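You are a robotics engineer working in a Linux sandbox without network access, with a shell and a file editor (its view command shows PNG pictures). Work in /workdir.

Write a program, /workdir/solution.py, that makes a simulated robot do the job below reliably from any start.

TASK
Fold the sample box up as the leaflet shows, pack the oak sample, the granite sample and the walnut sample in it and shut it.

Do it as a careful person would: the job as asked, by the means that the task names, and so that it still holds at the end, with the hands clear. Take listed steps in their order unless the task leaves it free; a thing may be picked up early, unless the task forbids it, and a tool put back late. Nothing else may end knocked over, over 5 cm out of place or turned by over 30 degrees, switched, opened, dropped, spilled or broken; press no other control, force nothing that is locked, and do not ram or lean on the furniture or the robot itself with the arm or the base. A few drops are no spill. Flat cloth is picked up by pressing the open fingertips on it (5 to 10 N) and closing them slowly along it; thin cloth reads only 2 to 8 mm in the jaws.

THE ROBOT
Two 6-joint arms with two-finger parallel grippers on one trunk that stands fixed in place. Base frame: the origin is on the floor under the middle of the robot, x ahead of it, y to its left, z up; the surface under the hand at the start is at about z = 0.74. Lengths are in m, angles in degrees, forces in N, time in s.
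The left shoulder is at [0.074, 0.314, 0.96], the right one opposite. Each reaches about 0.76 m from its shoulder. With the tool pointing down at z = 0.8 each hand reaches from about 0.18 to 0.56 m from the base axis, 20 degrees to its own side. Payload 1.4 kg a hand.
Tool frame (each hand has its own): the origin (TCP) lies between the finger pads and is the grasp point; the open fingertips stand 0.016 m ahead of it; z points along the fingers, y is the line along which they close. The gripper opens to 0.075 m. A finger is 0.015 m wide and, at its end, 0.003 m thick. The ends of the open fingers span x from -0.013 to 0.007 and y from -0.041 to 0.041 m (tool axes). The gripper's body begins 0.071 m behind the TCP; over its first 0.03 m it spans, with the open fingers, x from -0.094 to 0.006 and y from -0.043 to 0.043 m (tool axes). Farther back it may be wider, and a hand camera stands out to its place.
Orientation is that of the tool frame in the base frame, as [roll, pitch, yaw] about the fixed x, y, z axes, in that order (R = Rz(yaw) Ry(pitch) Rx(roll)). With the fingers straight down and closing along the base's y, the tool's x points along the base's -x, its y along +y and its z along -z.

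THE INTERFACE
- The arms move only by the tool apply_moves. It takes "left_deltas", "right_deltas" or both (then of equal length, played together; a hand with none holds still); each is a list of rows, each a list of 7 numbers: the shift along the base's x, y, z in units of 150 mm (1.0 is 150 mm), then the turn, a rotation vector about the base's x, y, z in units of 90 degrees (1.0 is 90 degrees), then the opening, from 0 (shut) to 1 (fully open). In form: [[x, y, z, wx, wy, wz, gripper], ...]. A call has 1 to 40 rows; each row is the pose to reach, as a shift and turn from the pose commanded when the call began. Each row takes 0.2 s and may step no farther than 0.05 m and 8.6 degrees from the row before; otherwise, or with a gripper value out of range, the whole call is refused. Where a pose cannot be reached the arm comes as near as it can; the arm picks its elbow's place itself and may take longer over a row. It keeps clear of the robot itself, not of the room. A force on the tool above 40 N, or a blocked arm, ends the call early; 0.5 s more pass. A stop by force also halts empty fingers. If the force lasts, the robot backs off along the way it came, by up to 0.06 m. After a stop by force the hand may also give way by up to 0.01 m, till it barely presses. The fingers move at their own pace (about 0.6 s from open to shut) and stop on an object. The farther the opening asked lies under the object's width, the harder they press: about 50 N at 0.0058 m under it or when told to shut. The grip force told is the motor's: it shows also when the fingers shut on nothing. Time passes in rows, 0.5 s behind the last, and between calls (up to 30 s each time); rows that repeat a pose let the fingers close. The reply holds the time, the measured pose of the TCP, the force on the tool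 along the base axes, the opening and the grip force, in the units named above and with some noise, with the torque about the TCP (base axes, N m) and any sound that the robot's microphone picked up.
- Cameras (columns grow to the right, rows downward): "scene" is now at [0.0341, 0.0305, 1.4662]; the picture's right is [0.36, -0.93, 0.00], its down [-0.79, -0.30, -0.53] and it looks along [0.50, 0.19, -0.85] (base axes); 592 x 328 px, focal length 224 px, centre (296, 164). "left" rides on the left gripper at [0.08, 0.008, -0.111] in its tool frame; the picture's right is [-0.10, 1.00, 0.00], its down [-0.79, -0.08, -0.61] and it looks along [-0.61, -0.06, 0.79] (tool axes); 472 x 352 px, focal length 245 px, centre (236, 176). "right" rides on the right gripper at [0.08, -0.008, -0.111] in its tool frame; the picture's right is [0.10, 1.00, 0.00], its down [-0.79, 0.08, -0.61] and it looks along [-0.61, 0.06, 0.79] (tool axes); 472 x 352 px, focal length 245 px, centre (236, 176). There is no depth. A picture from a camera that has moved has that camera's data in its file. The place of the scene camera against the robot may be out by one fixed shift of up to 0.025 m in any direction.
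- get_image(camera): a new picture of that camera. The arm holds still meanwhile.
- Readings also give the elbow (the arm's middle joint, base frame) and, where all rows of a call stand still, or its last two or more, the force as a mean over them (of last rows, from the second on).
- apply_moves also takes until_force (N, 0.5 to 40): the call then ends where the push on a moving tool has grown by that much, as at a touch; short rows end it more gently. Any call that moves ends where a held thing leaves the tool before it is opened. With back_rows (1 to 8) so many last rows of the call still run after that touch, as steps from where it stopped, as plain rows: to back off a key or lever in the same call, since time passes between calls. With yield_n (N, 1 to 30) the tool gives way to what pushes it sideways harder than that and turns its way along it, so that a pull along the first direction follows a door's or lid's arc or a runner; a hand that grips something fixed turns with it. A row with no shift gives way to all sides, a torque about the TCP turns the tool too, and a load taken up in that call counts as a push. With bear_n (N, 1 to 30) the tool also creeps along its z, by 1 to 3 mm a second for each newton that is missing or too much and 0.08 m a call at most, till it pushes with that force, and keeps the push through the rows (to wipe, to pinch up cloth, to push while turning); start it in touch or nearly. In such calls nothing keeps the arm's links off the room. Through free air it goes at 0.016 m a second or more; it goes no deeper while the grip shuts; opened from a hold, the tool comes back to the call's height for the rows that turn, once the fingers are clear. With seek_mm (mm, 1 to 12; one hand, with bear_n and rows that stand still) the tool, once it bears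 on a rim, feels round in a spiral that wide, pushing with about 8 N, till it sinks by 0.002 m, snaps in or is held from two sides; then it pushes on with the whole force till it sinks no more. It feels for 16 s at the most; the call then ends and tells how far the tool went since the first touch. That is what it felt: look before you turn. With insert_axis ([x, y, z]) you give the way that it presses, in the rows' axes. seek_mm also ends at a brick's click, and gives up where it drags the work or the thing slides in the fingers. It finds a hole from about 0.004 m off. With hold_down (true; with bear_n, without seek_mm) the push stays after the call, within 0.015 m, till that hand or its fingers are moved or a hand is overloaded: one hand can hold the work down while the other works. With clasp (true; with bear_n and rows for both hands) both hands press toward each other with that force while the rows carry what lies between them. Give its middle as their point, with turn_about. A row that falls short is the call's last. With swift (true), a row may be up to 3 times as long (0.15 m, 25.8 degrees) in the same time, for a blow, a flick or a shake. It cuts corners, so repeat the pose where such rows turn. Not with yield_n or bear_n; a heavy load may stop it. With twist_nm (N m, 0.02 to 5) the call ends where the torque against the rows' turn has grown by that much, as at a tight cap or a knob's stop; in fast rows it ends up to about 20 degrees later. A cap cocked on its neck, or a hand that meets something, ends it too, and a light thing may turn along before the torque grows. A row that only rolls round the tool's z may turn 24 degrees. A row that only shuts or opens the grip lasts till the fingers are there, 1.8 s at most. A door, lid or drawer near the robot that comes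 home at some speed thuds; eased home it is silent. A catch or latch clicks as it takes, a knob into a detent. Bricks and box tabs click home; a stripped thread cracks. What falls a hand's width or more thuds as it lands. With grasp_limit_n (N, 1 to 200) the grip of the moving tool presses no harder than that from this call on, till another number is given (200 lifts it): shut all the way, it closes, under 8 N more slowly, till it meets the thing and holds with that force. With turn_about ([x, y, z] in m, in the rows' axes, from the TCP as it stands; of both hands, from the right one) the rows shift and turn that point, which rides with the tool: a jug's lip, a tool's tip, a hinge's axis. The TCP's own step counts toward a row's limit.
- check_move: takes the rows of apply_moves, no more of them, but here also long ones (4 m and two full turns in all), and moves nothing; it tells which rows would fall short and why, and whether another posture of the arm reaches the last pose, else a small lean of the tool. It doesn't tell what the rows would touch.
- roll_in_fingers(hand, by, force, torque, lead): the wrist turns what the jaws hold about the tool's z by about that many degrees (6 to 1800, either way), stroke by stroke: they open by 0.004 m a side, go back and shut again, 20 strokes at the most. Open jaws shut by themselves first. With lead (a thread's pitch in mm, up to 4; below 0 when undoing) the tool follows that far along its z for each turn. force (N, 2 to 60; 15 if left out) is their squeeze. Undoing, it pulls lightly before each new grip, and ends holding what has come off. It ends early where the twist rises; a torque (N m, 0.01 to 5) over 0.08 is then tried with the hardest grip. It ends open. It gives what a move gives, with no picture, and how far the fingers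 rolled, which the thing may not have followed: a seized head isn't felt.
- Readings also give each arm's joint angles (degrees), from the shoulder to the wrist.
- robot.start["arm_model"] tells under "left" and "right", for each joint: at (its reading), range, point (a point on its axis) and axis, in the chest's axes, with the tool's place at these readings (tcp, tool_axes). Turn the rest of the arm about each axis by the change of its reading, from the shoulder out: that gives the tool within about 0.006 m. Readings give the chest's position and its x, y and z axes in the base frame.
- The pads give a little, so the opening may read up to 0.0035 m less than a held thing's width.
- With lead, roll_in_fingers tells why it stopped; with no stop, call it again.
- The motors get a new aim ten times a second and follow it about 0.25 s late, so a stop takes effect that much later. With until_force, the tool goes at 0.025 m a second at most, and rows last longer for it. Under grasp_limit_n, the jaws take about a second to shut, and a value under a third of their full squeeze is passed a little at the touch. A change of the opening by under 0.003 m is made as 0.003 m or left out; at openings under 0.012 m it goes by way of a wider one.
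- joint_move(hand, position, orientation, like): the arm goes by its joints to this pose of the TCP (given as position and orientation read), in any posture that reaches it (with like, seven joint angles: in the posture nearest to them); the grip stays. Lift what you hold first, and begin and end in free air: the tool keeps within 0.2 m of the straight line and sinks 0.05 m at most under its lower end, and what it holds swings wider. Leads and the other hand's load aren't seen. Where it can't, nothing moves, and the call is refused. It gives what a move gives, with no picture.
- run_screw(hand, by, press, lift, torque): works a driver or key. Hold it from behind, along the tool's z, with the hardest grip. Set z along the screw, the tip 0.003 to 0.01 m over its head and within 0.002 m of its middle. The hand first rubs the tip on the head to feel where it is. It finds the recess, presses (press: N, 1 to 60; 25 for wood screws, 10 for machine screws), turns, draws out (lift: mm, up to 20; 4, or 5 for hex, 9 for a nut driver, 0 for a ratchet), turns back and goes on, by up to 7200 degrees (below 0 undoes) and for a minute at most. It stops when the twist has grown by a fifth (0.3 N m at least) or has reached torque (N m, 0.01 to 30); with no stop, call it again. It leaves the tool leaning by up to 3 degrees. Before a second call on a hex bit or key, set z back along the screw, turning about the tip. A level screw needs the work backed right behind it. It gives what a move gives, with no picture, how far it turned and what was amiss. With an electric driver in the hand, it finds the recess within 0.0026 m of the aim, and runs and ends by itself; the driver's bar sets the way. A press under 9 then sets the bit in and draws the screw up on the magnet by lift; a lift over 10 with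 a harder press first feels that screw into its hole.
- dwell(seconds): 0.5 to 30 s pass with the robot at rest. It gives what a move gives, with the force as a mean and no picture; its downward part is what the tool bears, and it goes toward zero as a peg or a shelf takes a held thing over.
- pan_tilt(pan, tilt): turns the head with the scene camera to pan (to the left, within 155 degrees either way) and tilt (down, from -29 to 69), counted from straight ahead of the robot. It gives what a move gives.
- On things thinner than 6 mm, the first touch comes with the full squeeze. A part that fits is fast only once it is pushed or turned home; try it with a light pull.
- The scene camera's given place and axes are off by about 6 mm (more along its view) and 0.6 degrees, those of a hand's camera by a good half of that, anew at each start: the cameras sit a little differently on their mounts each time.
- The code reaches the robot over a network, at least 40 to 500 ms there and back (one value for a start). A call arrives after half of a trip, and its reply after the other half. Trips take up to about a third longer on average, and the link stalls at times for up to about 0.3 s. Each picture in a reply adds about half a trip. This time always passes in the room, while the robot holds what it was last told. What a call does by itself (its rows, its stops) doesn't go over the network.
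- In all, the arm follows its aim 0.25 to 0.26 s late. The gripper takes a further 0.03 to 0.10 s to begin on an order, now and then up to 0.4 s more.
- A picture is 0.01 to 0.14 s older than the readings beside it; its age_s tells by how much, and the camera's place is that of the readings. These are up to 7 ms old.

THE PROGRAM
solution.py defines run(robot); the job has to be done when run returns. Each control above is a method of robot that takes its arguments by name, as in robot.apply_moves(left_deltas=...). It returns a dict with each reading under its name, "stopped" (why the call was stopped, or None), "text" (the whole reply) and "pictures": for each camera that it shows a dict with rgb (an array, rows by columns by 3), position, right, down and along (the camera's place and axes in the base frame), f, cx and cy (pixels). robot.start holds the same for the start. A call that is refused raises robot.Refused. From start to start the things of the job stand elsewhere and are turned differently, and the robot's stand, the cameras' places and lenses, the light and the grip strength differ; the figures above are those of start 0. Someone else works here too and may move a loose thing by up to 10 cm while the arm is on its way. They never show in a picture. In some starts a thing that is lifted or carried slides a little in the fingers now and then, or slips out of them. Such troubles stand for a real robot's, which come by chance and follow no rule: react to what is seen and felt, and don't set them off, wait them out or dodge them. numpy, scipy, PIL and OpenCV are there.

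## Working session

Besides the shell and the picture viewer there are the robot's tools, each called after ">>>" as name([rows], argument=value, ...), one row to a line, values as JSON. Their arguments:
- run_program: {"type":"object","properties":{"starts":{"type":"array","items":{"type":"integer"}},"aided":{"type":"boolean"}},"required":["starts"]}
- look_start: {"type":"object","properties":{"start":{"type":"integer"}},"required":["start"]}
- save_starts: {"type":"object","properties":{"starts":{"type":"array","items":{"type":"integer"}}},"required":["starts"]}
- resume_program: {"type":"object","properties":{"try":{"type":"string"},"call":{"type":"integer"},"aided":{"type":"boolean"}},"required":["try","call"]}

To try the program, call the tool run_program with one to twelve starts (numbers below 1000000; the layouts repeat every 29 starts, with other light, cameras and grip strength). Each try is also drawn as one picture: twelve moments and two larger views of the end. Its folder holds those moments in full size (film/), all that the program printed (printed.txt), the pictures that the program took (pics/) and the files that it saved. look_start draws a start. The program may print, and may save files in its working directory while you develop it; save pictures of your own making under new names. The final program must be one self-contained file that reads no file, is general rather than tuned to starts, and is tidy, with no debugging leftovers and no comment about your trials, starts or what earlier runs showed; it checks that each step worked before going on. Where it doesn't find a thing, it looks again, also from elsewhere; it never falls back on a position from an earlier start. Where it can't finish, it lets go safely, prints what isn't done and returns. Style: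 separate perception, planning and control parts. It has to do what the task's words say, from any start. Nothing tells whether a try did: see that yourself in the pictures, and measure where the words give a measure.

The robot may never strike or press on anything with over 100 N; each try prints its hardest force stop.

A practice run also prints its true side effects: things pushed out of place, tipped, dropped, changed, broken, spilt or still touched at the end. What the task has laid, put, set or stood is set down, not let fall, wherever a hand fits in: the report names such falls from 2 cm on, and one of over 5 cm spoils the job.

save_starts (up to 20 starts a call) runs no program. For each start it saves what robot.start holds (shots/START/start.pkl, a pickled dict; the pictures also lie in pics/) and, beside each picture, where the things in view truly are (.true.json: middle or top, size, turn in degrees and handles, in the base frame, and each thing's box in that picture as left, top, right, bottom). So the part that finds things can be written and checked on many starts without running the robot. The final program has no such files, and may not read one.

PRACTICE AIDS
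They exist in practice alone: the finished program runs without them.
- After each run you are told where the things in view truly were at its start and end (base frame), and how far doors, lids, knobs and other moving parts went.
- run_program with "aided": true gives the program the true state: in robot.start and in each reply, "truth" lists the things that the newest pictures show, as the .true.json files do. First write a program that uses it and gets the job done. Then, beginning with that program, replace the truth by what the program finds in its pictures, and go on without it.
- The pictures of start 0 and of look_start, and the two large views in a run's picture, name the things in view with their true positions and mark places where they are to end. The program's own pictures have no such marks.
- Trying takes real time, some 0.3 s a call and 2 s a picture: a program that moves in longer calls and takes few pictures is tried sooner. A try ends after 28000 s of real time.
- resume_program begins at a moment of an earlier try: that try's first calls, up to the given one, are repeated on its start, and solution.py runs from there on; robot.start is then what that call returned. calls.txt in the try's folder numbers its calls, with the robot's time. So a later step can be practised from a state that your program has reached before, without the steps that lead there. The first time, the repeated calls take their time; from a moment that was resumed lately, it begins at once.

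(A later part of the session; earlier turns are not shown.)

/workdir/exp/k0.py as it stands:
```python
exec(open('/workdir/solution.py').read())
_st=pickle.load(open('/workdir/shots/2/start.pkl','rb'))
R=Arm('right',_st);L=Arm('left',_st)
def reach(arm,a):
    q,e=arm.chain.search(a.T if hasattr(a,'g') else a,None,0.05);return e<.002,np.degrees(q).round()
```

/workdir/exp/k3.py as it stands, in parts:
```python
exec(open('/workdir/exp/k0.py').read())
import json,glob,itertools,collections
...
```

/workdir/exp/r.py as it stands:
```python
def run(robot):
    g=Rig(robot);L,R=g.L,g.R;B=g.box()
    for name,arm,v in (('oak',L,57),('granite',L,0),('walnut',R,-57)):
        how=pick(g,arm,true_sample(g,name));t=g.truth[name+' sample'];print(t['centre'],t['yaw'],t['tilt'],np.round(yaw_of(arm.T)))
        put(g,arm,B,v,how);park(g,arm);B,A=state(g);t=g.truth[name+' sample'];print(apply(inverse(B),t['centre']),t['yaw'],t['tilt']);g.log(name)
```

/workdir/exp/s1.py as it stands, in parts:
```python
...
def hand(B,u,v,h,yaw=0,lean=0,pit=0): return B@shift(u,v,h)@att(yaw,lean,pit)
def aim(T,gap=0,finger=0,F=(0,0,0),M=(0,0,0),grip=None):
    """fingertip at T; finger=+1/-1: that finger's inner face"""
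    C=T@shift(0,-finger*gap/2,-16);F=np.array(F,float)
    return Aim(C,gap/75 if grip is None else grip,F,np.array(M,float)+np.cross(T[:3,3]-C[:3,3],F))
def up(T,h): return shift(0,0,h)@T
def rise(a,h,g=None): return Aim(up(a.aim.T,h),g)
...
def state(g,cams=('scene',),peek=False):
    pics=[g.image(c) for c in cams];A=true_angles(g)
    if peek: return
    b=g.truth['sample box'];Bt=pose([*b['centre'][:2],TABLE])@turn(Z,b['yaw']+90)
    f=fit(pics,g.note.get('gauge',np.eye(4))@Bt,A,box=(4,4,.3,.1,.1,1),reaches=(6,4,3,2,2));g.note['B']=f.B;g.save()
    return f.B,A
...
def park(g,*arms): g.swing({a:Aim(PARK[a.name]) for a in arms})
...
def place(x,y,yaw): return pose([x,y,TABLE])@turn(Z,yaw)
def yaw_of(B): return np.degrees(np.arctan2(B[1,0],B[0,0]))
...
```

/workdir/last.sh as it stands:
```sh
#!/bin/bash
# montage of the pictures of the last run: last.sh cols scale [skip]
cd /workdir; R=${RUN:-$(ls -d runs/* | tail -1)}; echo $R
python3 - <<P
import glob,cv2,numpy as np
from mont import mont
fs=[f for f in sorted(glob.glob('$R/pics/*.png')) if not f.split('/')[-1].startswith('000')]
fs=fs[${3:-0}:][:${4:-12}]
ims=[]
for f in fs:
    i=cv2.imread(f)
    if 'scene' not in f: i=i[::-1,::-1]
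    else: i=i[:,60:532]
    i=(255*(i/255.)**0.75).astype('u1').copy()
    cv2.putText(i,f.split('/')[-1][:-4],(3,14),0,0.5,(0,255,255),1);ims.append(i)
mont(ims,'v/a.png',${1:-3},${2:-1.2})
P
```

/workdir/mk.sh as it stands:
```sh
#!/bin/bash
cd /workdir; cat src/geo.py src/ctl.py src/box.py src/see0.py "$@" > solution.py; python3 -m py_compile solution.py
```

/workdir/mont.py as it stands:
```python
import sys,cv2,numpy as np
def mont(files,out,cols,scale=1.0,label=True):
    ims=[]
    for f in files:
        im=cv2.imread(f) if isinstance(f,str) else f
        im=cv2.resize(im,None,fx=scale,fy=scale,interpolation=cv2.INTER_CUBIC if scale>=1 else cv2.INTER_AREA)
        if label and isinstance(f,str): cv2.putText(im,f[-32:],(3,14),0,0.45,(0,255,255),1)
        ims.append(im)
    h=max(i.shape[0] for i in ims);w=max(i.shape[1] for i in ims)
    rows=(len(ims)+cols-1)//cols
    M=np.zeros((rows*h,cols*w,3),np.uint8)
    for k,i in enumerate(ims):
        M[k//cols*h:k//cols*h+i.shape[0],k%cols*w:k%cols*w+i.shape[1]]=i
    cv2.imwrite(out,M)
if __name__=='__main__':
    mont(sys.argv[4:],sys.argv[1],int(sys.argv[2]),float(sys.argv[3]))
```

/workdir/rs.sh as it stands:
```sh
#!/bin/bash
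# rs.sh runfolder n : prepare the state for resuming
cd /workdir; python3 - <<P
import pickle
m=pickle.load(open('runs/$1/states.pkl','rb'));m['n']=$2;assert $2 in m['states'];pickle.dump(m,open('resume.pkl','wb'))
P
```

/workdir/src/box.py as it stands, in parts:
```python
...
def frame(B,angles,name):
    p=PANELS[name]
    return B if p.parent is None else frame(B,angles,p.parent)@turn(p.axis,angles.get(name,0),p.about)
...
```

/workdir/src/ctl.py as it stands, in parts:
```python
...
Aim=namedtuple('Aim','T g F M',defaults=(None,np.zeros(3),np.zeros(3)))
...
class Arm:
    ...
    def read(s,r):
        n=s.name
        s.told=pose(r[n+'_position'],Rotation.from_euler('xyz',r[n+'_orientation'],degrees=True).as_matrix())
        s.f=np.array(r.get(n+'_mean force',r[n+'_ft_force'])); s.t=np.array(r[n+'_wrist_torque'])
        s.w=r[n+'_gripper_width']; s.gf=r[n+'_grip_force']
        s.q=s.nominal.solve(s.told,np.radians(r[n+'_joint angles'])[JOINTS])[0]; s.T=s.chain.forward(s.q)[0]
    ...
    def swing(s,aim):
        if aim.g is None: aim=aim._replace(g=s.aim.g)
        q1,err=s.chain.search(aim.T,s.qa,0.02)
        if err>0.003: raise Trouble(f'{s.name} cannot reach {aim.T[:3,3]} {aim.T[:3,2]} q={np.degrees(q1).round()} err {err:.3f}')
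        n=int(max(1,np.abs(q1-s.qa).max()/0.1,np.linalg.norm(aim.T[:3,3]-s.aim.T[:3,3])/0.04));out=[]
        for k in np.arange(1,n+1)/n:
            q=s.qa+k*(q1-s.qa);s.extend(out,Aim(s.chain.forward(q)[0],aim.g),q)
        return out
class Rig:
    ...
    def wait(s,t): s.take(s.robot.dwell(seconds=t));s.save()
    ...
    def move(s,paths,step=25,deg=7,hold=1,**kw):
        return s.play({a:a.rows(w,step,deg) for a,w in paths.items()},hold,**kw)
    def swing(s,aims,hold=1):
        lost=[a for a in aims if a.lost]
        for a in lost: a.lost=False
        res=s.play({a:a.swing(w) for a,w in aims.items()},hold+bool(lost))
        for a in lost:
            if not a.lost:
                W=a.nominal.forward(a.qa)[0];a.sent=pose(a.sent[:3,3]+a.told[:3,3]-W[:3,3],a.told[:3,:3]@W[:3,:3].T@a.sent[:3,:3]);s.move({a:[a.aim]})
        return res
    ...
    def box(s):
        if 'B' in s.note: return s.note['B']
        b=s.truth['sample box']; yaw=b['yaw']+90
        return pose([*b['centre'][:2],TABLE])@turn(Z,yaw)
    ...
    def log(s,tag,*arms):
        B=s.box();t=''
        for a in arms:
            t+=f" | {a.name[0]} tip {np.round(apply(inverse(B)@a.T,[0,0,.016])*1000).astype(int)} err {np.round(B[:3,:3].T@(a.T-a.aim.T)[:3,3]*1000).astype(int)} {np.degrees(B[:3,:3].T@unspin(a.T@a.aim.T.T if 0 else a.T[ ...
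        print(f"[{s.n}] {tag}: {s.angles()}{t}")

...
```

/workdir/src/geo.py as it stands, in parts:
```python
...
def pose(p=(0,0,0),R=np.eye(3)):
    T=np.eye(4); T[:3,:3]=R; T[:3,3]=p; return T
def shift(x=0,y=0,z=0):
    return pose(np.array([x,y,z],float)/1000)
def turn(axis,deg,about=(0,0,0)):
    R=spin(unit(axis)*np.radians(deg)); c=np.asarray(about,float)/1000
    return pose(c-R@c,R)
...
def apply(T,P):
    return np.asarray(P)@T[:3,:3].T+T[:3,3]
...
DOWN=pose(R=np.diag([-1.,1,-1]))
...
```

>>> resume_program(try="060_start2", call=324, aided=true)

```text
start 2: the program ran to its end; ended at 890 s after 69 calls; force stops 0; side effects: none; picture: runs/061_start2/film.png
truly, at the start (base frame, m): sample box middle [0.454, -0.297, 0.741], turned -126.0 degrees; oak sample middle [0.657, 0.135, 0.758], turned -178.0 degrees; sample box inside top [0.456, -0.298, 0.743], turned -126.0 degrees; granite sample middle [0.661, 0.029, 0.758], turned -178.0 degrees; walnut sample middle [0.665, -0.077, 0.758], turned -178.0 degrees; orange work t-shirt middle [0.437, 0.073, 0.751], its own corners (two of the hem, then the upper outer ends) [[0.392, 0.23, 0.749], [0.484, 0.23, 0.75], [0.537, 0.128, 0.75], [0.336, 0.128, 0.75]], the middle of its top edge [0.437, 0.256, 0.742], 28% lying open; sample box inner wall middle [0.328, -0.204, 0.741], turned to -0.0 degrees (shut 90.0, open 0.0); sample box wall top middle [0.35, -0.22, 0.741], turned to -0.0 degrees (shut 90.0, open 0.0); sample box front wall middle [0.373, -0.236, 0.741], turned to -0.0 degrees (shut 90.0, open 0.0); sample box right front ear middle [0.297, -0.337, 0.741], turned to -0.0 degrees (shut 90.0, open 0.0); sample box left front ear middle [0.447, -0.134, 0.741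], turned to -0.0 degrees (shut 90.0, open 0.0); sample box right side middle [0.379, -0.398, 0.741], turned to 0.0 degrees (shut 90.0, open 0.0); sample box left side middle [0.529, -0.195, 0.741], turned to 0.0 degrees (shut 90.0, open 0.0); sample box back wall middle [0.536, -0.357, 0.741], turned to -0.0 degrees (shut 90.0, open 0.0); sample box right back ear middle [0.461, -0.458, 0.741], turned to 0.0 degrees (shut 90.0, open 0.0); sample box left back ear middle [0.61, -0.255, 0.741], turned to 0.0 degrees (shut 90.0, open 0.0)
truly, at the end (base frame, m): sample box middle [0.341, -0.206, 0.741], turned 2.0 degrees; oak sample middle [0.279, -0.209, 0.752], turned -177.0 degrees; sample box inside top [0.341, -0.205, 0.743], turned 2.0 degrees; granite sample middle [0.336, -0.212, 0.752], turned -177.0 degrees; walnut sample middle [0.396, -0.183, 0.752], turned -177.0 degrees; sample box wall top middle [0.343, -0.28, 0.79], turned to 93.2 degrees (shut 90.0, open 0.0); sample box front wall middle [0.343, -0.283, 0.766], turned to 89.4 degrees (shut 90.0, open 0.0); sample box inner wall middle [0.343, -0.276, 0.766], turned to 86.0 degrees (shut 90.0, open 0.0); sample box lid flap middle [0.333, 0.002, 0.876], turned to 103.2 degrees (shut 90.0, open 0.0); sample box left side middle [0.239, -0.21, 0.766], turned to 90.7 degrees (shut 90.0, open 0.0); orange work t-shirt middle [0.437, 0.072, 0.751], its own corners (two of the hem, then the upper outer ends) [[0.392, 0.23, 0.749], [0.483, 0.23, 0.75], [0.537, 0.128, 0.75], [0.336, 0.128, 0.75]], the middle of its top edge [0.437, 0.256, 0.742], 28% lying open; sample box left lid wing middle [0.239, -0.05, 0.835], turned to 92.4 degrees (shut 90.0, open 0.0); sample box lid middle [0.334, -0.037, 0.818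], turned to -0.5 degrees (shut 90.0, open 0.0); sample box right side middle [0.442, -0.203, 0.766], turned to 89.5 degrees (shut 90.0, open 0.0); sample box left back ear middle [0.264, -0.135, 0.766], turned to 88.3 degrees (shut 90.0, open 0.0); sample box right lid wing middle [0.431, -0.043, 0.835], turned to 91.9 degrees (shut 90.0, open 0.0)
truly, parts that move: sample box inner wall turns from 90 (shut) to 0 (open) degrees: -0 at the start, -0 to 86 on the way, 86 at the end; sample box wall top turns from 90 (shut) to 0 (open) degrees: -0 at the start, -0 to 93.3 on the way, 93.2 at the end; sample box front wall turns from 90 (shut) to 0 (open) degrees: -0 at the start, -0 to 89.4 on the way, 89.4 at the end; sample box right front ear turns from 90 (shut) to 0 (open) degrees: -0 at the start, -0 to 89.6 on the way, 89.6 at the end; sample box left front ear turns from 90 (shut) to 0 (open) degrees: -0 at the start, -0 to 89.6 on the way, 89.6 at the end; sample box right side turns from 90 (shut) to 0 (open) degrees: 0 at the start, 0 to 91.1 on the way, 89.5 at the end; sample box left side turns from 90 (shut) to 0 (open) degrees: 0 at the start, 0 to 91.5 on the way, 90.7 at the end; sample box back wall turns from 90 (shut) to 0 (open) degrees: -0 at the start, -0.3 to 90.5 on the way, 39.9 at the end
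left (22, 40, 5, 0)
[330] down: box [0.343, -0.208, 0.741] 90.0 t0 IW=86 WT=93 FW=89 LS=92 RBE=88 RLW=92 LF=103 | l tip [ 340 -317   19] err [-2  1  1] [0 0 0] F [ 0 -1  2] w75
[332] shut: box [0.343, -0.208, 0.741] 90.0 t0  | l tip [ 340 -317   18] err [-2  1  0] [0 0 0] F [1 5 2] w50
[334] up: box [0.343, -0.208, 0.741] 90.0 t0  | l tip [ 349 -291   71] err [ 0  3 -7] [1 0 0] F [-1  3 -1] w50
[0.632, 0.139, 0.811] -156.0 1 111.0
left (180, 25, 0, 0)
[339] over: box [0.342, -0.208, 0.741] 91.0 t0 RS=91 BW=40 LBE=88 LLW=92 | l tip [ 0 58 75] err [ 0  1 -1] [0 0 0] F [ 6  3 -1] w50
[342] set: box [0.342, -0.208, 0.741] 91.0 t0  | l tip [ 4 58  8] err [ 4  1 -4] [0 0 0] F [-2 -1  4] w50
[-0.004  0.06   0.012] -179.0 0
[347] oak: box [0.338, -0.207, 0.741] 92.0 t0 LFE=90
left (30, 45, 5, 0)
[353] down: box [0.338, -0.207, 0.741] 92.0 t0  | l tip [ 224 -332   19] err [-1  0  1] [0 0 0] F [0 0 3] w75
[355] shut: box [0.338, -0.207, 0.741] 92.0 t0  | l tip [ 223 -335   19] err [-2 -2  1] [-1  0  0] F [1 2 2] w52
[357] up: box [0.338, -0.207, 0.741] 92.0 t0  | l tip [ 242 -298   57] err [  6  11 -20] [ 3 -1  0] F [-4 -8 -3] w50
[0.629, 0.039, 0.793] -149.0 2 119.0
left (180, 25, 0, 0)
[362] over: box [0.338, -0.207, 0.741] 92.0 t0 RFE=90 | l tip [-1 -1 70] err [-1 -1 -7] [0 0 0] F [-6 -4 -1] w50
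[365] set: box [0.338, -0.207, 0.741] 92.0 t0  | l tip [ 2  0 12] err [ 2  0 -1] [0 0 0] F [-1  0  5] w50
[-0.01   0.006  0.012] -178.0 0
[370] granite: box [0.338, -0.207, 0.741] 92.0 t0 
right (30, 45, 10, 0)
[376] down: box [0.338, -0.207, 0.741] 92.0 t0  | r tip [ 122 -335   24] err [ 3 -1  3] [0 0 0] F [0 0 3] w75
[378] shut: box [0.338, -0.207, 0.741] 92.0 t0  | r tip [ 122 -339   26] err [ 3 -5  5] [-1 -1  0] F [0 0 2] w51
[380] up: box [0.338, -0.207, 0.741] 92.0 t0  | r tip [ 110 -310   72] err [-1  0 -9] [1 0 0] F [ 2 -8 -2] w51
[0.643, -0.078, 0.805] 154.0 2 -109.0
right (0, 35, 0, 12)
[385] over: box [0.338, -0.207, 0.741] 92.0 t0  | r tip [ 12 -55  75] err [ 0  2 -4] [1 0 0] F [ 0 -2 -1] w51
[388] set: box [0.338, -0.207, 0.741] 92.0 t0  | r tip [ 14 -58  16] err [ 2 -1  2] [0 0 0] F [-1  0  6] w50
[ 0.017 -0.051  0.012] -177.0 0
[393] walnut: box [0.341, -0.206, 0.741] 92.0 t0 RS=90
```

```bash
cd /workdir && ./last.sh 4 0.85 0 16
```

```text
runs/061_start2
```

View /workdir/v/a.png

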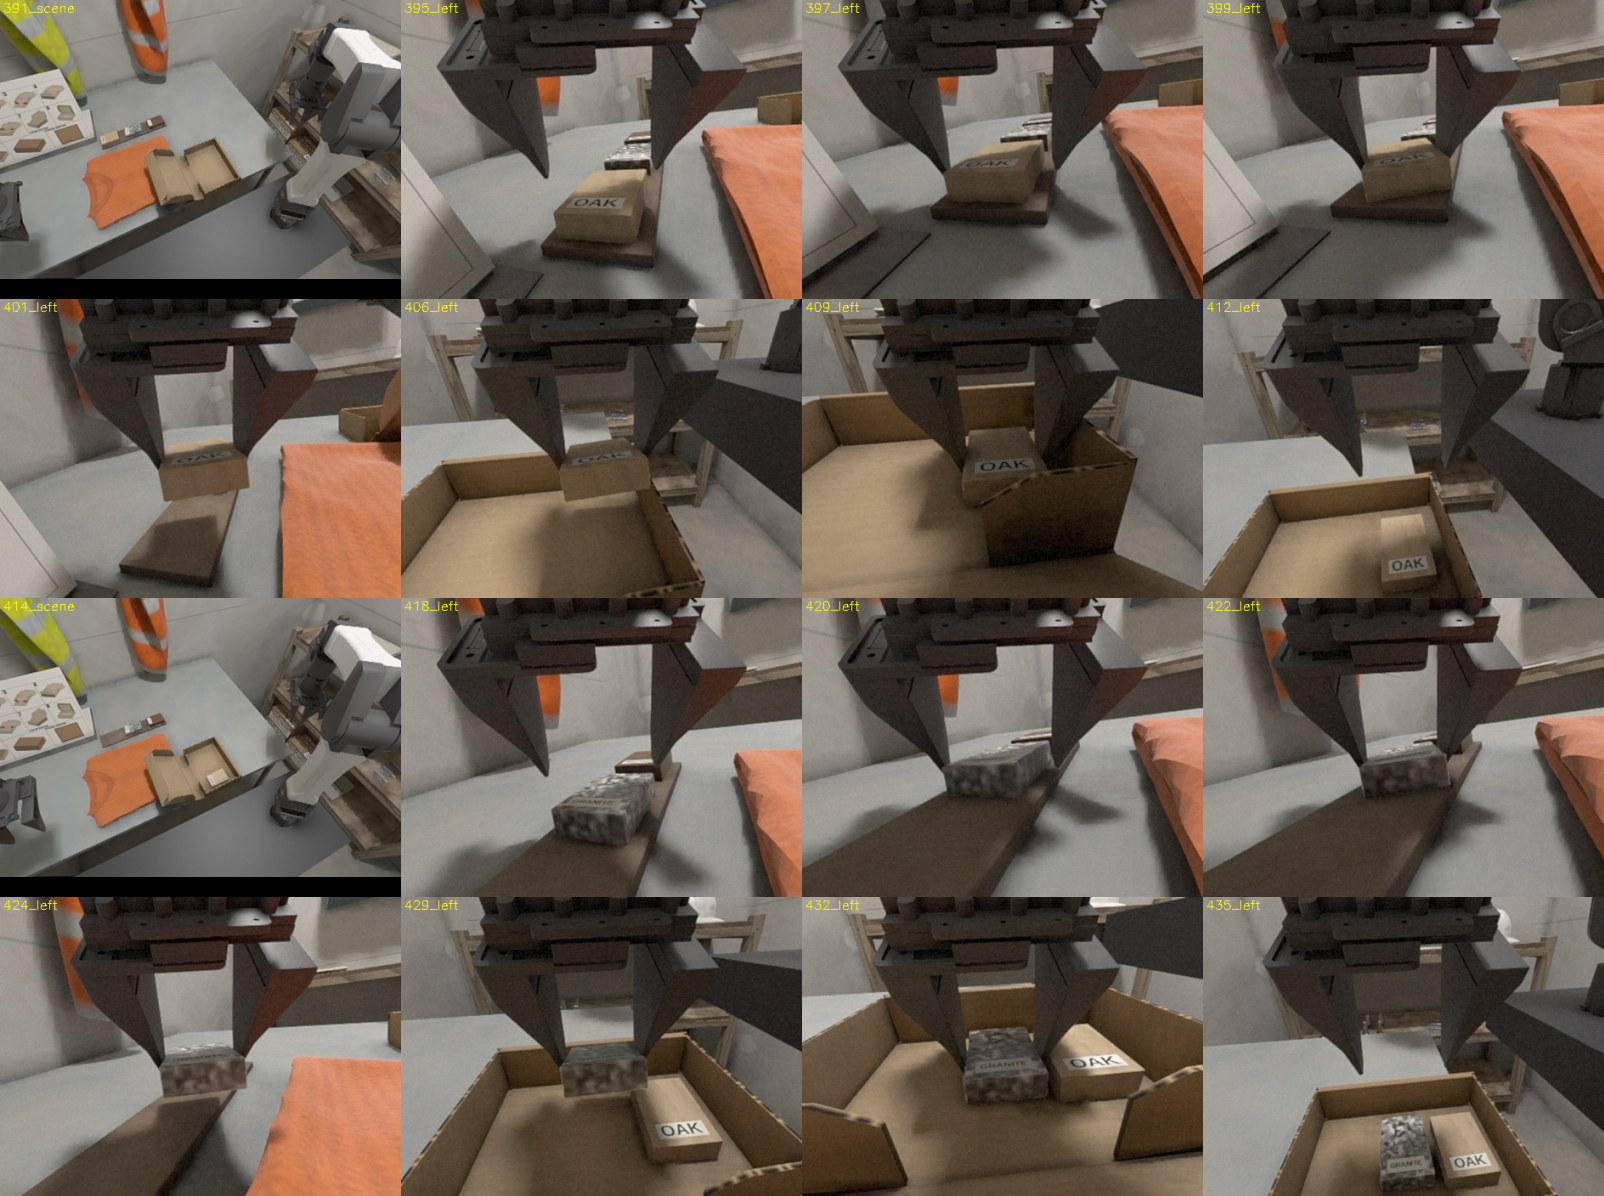

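```bash
cd /workdir && cat > exp/s4.py <<'E'
def lid_point(b,l,rho,v=0,off=0): return apply(frame(np.eye(4),{'back':b,'lid':l},'lid'),np.array([125.4+rho,v,-off])/1000)
def pointing(p,az,e,flip): return pose(p)@turn(Z,az)@turn(Y,e-90)@turn(Z,90*flip)@DOWN
E
./mk.sh exp/s1.py exp/s2.py exp/s3.py exp/s4.py exp/r.py; python3 - <<'E'
exec(open('/workdir/exp/k0.py').read())
for y in (-.21,-.16):
  B=place(.345,y,90)
  for b,l,e,off in ((40,0,20,25),(80,10,25,0),(85,45,35,0),(90,90,45,0)):
    for flip in (1,-1):
      o=[reach(L,aim(pointing(apply(B,lid_point(b,l,126,0,off)),az,e,flip))) for az in (-90,-75,-60,-45)]
      print(y,b,l,flip,' '.join(str(q.astype(int).tolist()).replace(' ','') if k else '-' for k,q in o))
E
```

```text
-0.21 40 0 1 [19,36,129,-26,27,45] [20,35,143,-56,40,64] [25,35,153,-74,58,77] -
-0.21 40 0 -1 - [33,33,159,-77,51,-107] - -
-0.21 80 10 1 [38,31,109,-13,45,62] [42,25,122,-27,60,74] [47,20,130,-35,78,84] [54,18,133,-36,98,94]
-0.21 80 10 -1 [47,20,128,-25,52,-112] [54,18,133,-34,71,-99] [61,19,132,-36,91,-89] [68,22,127,-32,111,-80]
-0.21 85 45 1 [48,44,84,5,56,62] [51,38,97,-8,70,76] [55,34,105,-14,86,87] [61,33,107,-13,103,99]
-0.21 85 45 -1 [56,34,104,-7,63,-111] [62,33,107,-14,79,-98] [67,34,104,-13,96,-86] [71,38,96,-7,111,-74]
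-0.21 90 90 1 [53,66,59,17,65,62] [55,58,75,4,76,76] [59,55,83,-2,89,89] [63,54,85,-2,102,103]
-0.21 90 90 -1 [61,54,83,2,70,-112] [65,54,84,-3,83,-97] [69,56,80,-1,96,-84] [72,61,70,8,109,-70]
-0.16 40 0 1 [10,35,128,-9,22,29] [11,32,145,-47,32,55] [15,33,157,-73,48,71] -
-0.16 40 0 -1 - [22,31,164,-74,41,-115] - -
-0.16 80 10 1 [32,26,116,-11,40,56] [35,19,129,-28,55,71] [41,14,138,-37,73,82] [49,12,143,-39,93,92]
-0.16 80 10 -1 - [48,11,142,-36,66,-102] [57,12,143,-39,87,-91] [65,15,138,-36,108,-81]
-0.16 85 45 1 [43,37,96,2,53,59] [46,31,108,-11,67,73] [51,27,116,-18,83,85] [57,25,119,-19,100,97]
-0.16 85 45 -1 [52,27,115,-10,60,-114] [58,25,119,-18,76,-100] [64,26,117,-19,93,-88] [69,30,111,-13,109,-76]
-0.16 90 90 1 [49,56,77,9,62,59] [52,51,90,-3,74,73] [55,47,98,-10,87,87] [60,46,100,-10,100,101]
-0.16 90 90 -1 [58,46,98,-5,68,-114] [62,46,100,-10,81,-99] [67,48,97,-9,95,-85] [70,51,89,-2,107,-72]
```

```bash
cd /workdir && cat >> exp/s4.py <<'E'
def shut(g,B,b0):
    L,R=g.L,g.R;f=np.interp;az=yaw_of(B)-168
    stop=hand(B,-82,0,36,yaw_of(B)*0-90,35,0)
    g.swing({R:aim(up(stop@shift(0,0,-30),40),0)});g.move({R:[aim(stop@shift(0,0,-12),0),aim(stop,0)]},step=10);g.log('stop',R)
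    def P(b,l,off=3,N=1.4,rho=None):
        n=frame(B,{'back':b,'lid':l},'lid')[:3,2]
        return aim(pointing(apply(B,lid_point(b,l,rho or f(b+l,[40,110],[126,116]),0,off)),az,f(b+l,[40,90,180],[20,25,48]),1),0,F=N*n)
    under=P(b0,0,22,0)
    g.swing({L:Aim(up(under.T@shift(0,0,-70),30),0)});g.move({L:[Aim(under.T@shift(0,0,-50),0),under]});g.log('under',L)
    for part in ([P(b,(b-b0)/4,N=(b-b0)/30) for b in np.linspace(b0,82,10)],[P(82,l) for l in (15,20,25,30)],[P(82,l) for l in (35,40,45,50)],[P(84,l,N=2) for l in (55,60,65,70)],[P(88,l,N=2.5) for l in (74,78,82)],[P(90,l,N=3) for l in (86,90)],[P(90,90,N=9)]):
        g.move({L:part},step=8,hold=2);state(g,peek=1);g.log('push',L)
    g.move({L:[P(90,90,N=0),P(90,90,40,0)]},step=10);g.move({R:[rise(R,80)]});state(g,peek=1);g.log('free')
    park(g,L,R);g.wait(20);state(g,peek=1);g.log('later')
E
cat > exp/r.py <<'E'
def run(robot):
    g=Rig(robot);L,R=g.L,g.R;B=g.box()
    shut(g,B,40)
E
./mk.sh exp/s1.py exp/s2.py exp/s3.py exp/s4.py exp/r.py && ./rs.sh 061_start2 393
```

```text
(no output)
```

>>> resume_program(try="061_start2", call=393, aided=true)

```text
start 2: the program ran to its end; ended at 953 s after 24 calls; force stops 0; side effects: none; picture: runs/062_start2/film.png
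truly, at the start (base frame, m): sample box middle [0.454, -0.297, 0.741], turned -126.0 degrees; oak sample middle [0.657, 0.135, 0.758], turned -178.0 degrees; sample box inside top [0.456, -0.298, 0.743], turned -126.0 degrees; granite sample middle [0.661, 0.029, 0.758], turned -178.0 degrees; walnut sample middle [0.665, -0.077, 0.758], turned -178.0 degrees; orange work t-shirt middle [0.437, 0.073, 0.751], its own corners (two of the hem, then the upper outer ends) [[0.392, 0.23, 0.749], [0.484, 0.23, 0.75], [0.537, 0.128, 0.75], [0.336, 0.128, 0.75]], the middle of its top edge [0.437, 0.256, 0.742], 28% lying open; sample box inner wall middle [0.328, -0.204, 0.741], turned to -0.0 degrees (shut 90.0, open 0.0); sample box wall top middle [0.35, -0.22, 0.741], turned to -0.0 degrees (shut 90.0, open 0.0); sample box front wall middle [0.373, -0.236, 0.741], turned to -0.0 degrees (shut 90.0, open 0.0); sample box right front ear middle [0.297, -0.337, 0.741], turned to -0.0 degrees (shut 90.0, open 0.0); sample box left front ear middle [0.447, -0.134, 0.741], turned to -0.0 degrees (shut 90.0, open 0.0); sample box right side middle [0.379, -0.398, 0.741], turned to 0.0 degrees (shut 90.0, open 0.0); sample box left side middle [0.529, -0.195, 0.741], turned to 0.0 degrees (shut 90.0, open 0.0); sample box back wall middle [0.536, -0.357, 0.741], turned to -0.0 degrees (shut 90.0, open 0.0); sample box right back ear middle [0.461, -0.458, 0.741], turned to 0.0 degrees (shut 90.0, open 0.0); sample box left back ear middle [0.61, -0.255, 0.741], turned to 0.0 degrees (shut 90.0, open 0.0)
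truly, at the end (base frame, m): sample box middle [0.341, -0.206, 0.741], turned 2.0 degrees; oak sample middle [0.279, -0.209, 0.752], turned -177.0 degrees; sample box inside top [0.34, -0.204, 0.743], turned 2.0 degrees; granite sample middle [0.336, -0.212, 0.752], turned -177.0 degrees; walnut sample middle [0.396, -0.182, 0.752], turned -177.0 degrees; sample box wall top middle [0.343, -0.28, 0.79], turned to 93.1 degrees (shut 90.0, open 0.0); sample box front wall middle [0.343, -0.283, 0.766], turned to 89.4 degrees (shut 90.0, open 0.0); sample box inner wall middle [0.343, -0.276, 0.766], turned to 86.0 degrees (shut 90.0, open 0.0); sample box lid flap middle [0.339, -0.153, 0.909], turned to 103.3 degrees (shut 90.0, open 0.0); sample box left side middle [0.239, -0.21, 0.766], turned to 90.7 degrees (shut 90.0, open 0.0); sample box left lid wing middle [0.242, -0.139, 0.848], turned to 92.3 degrees (shut 90.0, open 0.0); orange work t-shirt middle [0.437, 0.072, 0.751], its own corners (two of the hem, then the upper outer ends) [[0.392, 0.23, 0.749], [0.483, 0.23, 0.75], [0.537, 0.128, 0.75], [0.336, 0.128, 0.75]], the middle of its top edge [0.437, 0.256, 0.742], 28% lying open; sample box lid middle [0.337, -0.117, 0.849], turned to 52.9 degrees (shut 90.0, open 0.0); sample box right side middle [0.442, -0.202, 0.766], turned to 89.6 degrees (shut 90.0, open 0.0); sample box right lid wing middle [0.434, -0.133, 0.848], turned to 91.7 degrees (shut 90.0, open 0.0); sample box back wall middle [0.337, -0.114, 0.761], turned to 51.7 degrees (shut 90.0, open 0.0)
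truly, parts that move: sample box inner wall turns from 90 (shut) to 0 (open) degrees: -0 at the start, -0 to 86 on the way, 86 at the end; sample box wall top turns from 90 (shut) to 0 (open) degrees: -0 at the start, -0 to 93.2 on the way, 93.1 at the end; sample box front wall turns from 90 (shut) to 0 (open) degrees: -0 at the start, -0 to 89.4 on the way, 89.4 at the end; sample box right front ear turns from 90 (shut) to 0 (open) degrees: -0 at the start, -0 to -0 on the way, -0 at the end; sample box left front ear turns from 90 (shut) to 0 (open) degrees: -0 at the start, -0 to -0 on the way, -0 at the end; sample box right side turns from 90 (shut) to 0 (open) degrees: 0 at the start, 0 to 90.6 on the way, 89.6 at the end; sample box left side turns from 90 (shut) to 0 (open) degrees: 0 at the start, 0 to 91.5 on the way, 90.7 at the end; sample box back wall turns from 90 (shut) to 0 (open) degrees: -0 at the start, -0 to 90.5 on the way, 51.7 at the end
[395] stop: box [0.341, -0.206, 0.741] 92.0 t0 IW=86 WT=93 FW=89 RS=90 LS=91 BW=40 RBE=88 LBE=88 RLW=92 LLW=92 | r tip [-80   1  35] err [ 2  1 -1] [0 0 0] F [-2 -1  0] w0
[397] under: box [0.341, -0.206, 0.741] 92.0 t0 LF=103 | l tip [227   0  95] err [ 2  0 -1] [1 0 0] F [2 1 3] w0
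[399] push: box [0.341, -0.206, 0.741] 92.0 t0 BW=85 L=5 | l tip [ 81   1 169] err [-1  1  0] [0 0 0] F [5 3 1] w0
[401] push: box [0.341, -0.206, 0.741] 92.0 t0 BW=90 L=15 | l tip [ 47   1 156] err [ 2  1 -3] [1 0 0] F [6 3 1] w0
[403] push: box [0.341, -0.206, 0.741] 92.0 t0 L=36 | l tip [ 10   1 138] err [ 1  1 -1] [1 0 0] F [6 3 1] w0
[405] push: box [0.341, -0.206, 0.741] 92.0 t0 L=61 | l tip [-20   2 103] err [ 0  2 -2] [0 0 0] F [7 4 2] w0
[407] push: box [0.341, -0.206, 0.741] 92.0 t0 L=81 | l tip [-31   2  67] err [ 4  2 -7] [ 1 -1  0] F [6 3 2] w0
[409] push: box [0.341, -0.206, 0.741] 92.0 t0 L=93 | l tip [-32   2  46] err [ 7  2 -9] [ 0 -2  0] F [6 3 3] w0
[411] push: box [0.341, -0.206, 0.741] 92.0 t0  | l tip [-31   4  43] err [  8   3 -11] [ 1 -2  0] F [3 0 9] w0
[414] free: box [0.341, -0.206, 0.741] 92.0 t0 BW=86 L=78
[417] later: box [0.341, -0.206, 0.741] 92.0 t0 BW=52 L=53
```

```bash
cd /workdir && python3 - <<'E'
import glob,cv2,numpy as np
from mont import mont
R=sorted(glob.glob('runs/*'))[-1]
fs=[f for f in sorted(glob.glob(R+'/pics/*scene.png')) if not f.split('/')[-1].startswith('000')][-9:]
mont([cv2.resize(cv2.imread(f)[110:260,200:400],None,fx=2.2,fy=2.2,interpolation=cv2.INTER_CUBIC) for f in fs],'v/a.png',3,1)
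E
```

```text
(no output)
```

View /workdir/v/a.png

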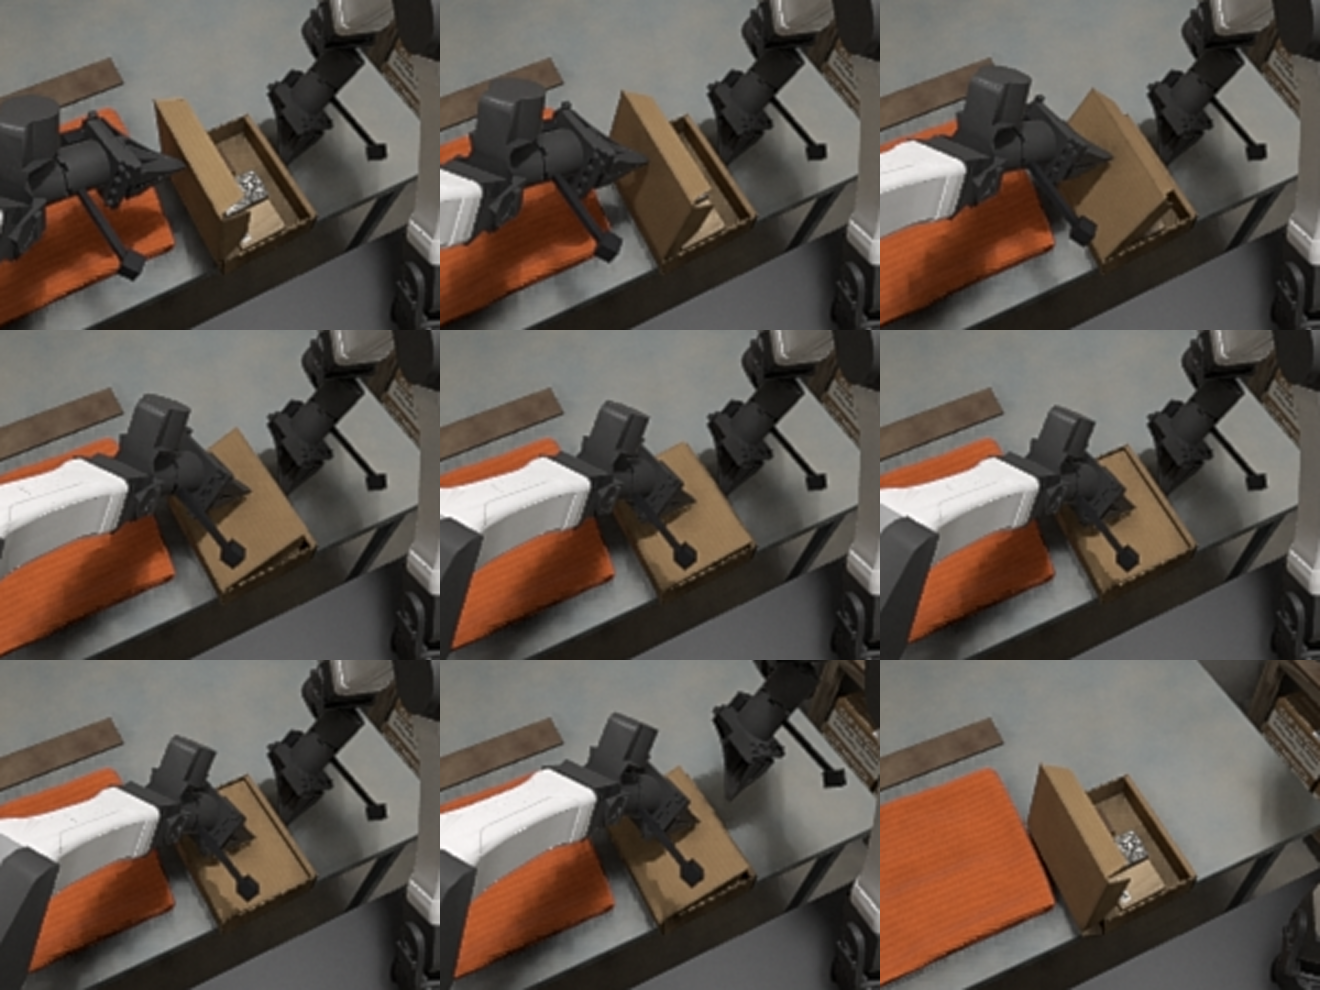

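```bash
cd /workdir; ls; ls src exp; wc -l src/*.py exp/s*.py exp/r.py; cat mk.sh rs.sh last.sh
```

```text
__pycache__
exp
last.sh
mk.sh
mont.py
pics
resume.pkl
rs.sh
runs
shots
solution.py
src
start0
tab.py
v
exp:
c1.py
c2.py
e1.py
e10.py
e11.py
e12.py
e13.py
e14.py
e15.py
e2.py
e3.py
e4.py
e5.py
e6.py
e7.py
e8.py
e9.py
g1.py
k0.py
k1.py
k2.py
k3.py
lay.py
r.py
s1.py
s2.py
s3.py
s4.py

src:
base.py
box.py
ctl.py
geo.py
mot.py
see0.py
   41 src/base.py
   22 src/box.py
  132 src/ctl.py
   72 src/geo.py
   76 src/mot.py
  118 src/see0.py
  232 exp/s1.py
   60 exp/s2.py
   48 exp/s3.py
   15 exp/s4.py
    3 exp/r.py
  819 total
#!/bin/bash
cd /workdir; cat src/geo.py src/ctl.py src/box.py src/see0.py "$@" > solution.py; python3 -m py_compile solution.py
#!/bin/bash
# rs.sh runfolder n : prepare the state for resuming
cd /workdir; python3 - <<P
import pickle
m=pickle.load(open('runs/$1/states.pkl','rb'));m['n']=$2;assert $2 in m['states'];pickle.dump(m,open('resume.pkl','wb'))
P
#!/bin/bash
# montage of the pictures of the last run: last.sh cols scale [skip]
cd /workdir; R=${RUN:-$(ls -d runs/* | tail -1)}; echo $R
python3 - <<P
import glob,cv2,numpy as np
from mont import mont
fs=[f for f in sorted(glob.glob('$R/pics/*.png')) if not f.split('/')[-1].startswith('000')]
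fs=fs[${3:-0}:][:${4:-12}]
ims=[]
for f in fs:
    i=cv2.imread(f)
    if 'scene' not in f: i=i[::-1,::-1]
    else: i=i[:,60:532]
    i=(255*(i/255.)**0.75).astype('u1').copy()
    cv2.putText(i,f.split('/')[-1][:-4],(3,14),0,0.5,(0,255,255),1);ims.append(i)
mont(ims,'v/a.png',${1:-3},${2:-1.2})
P
```

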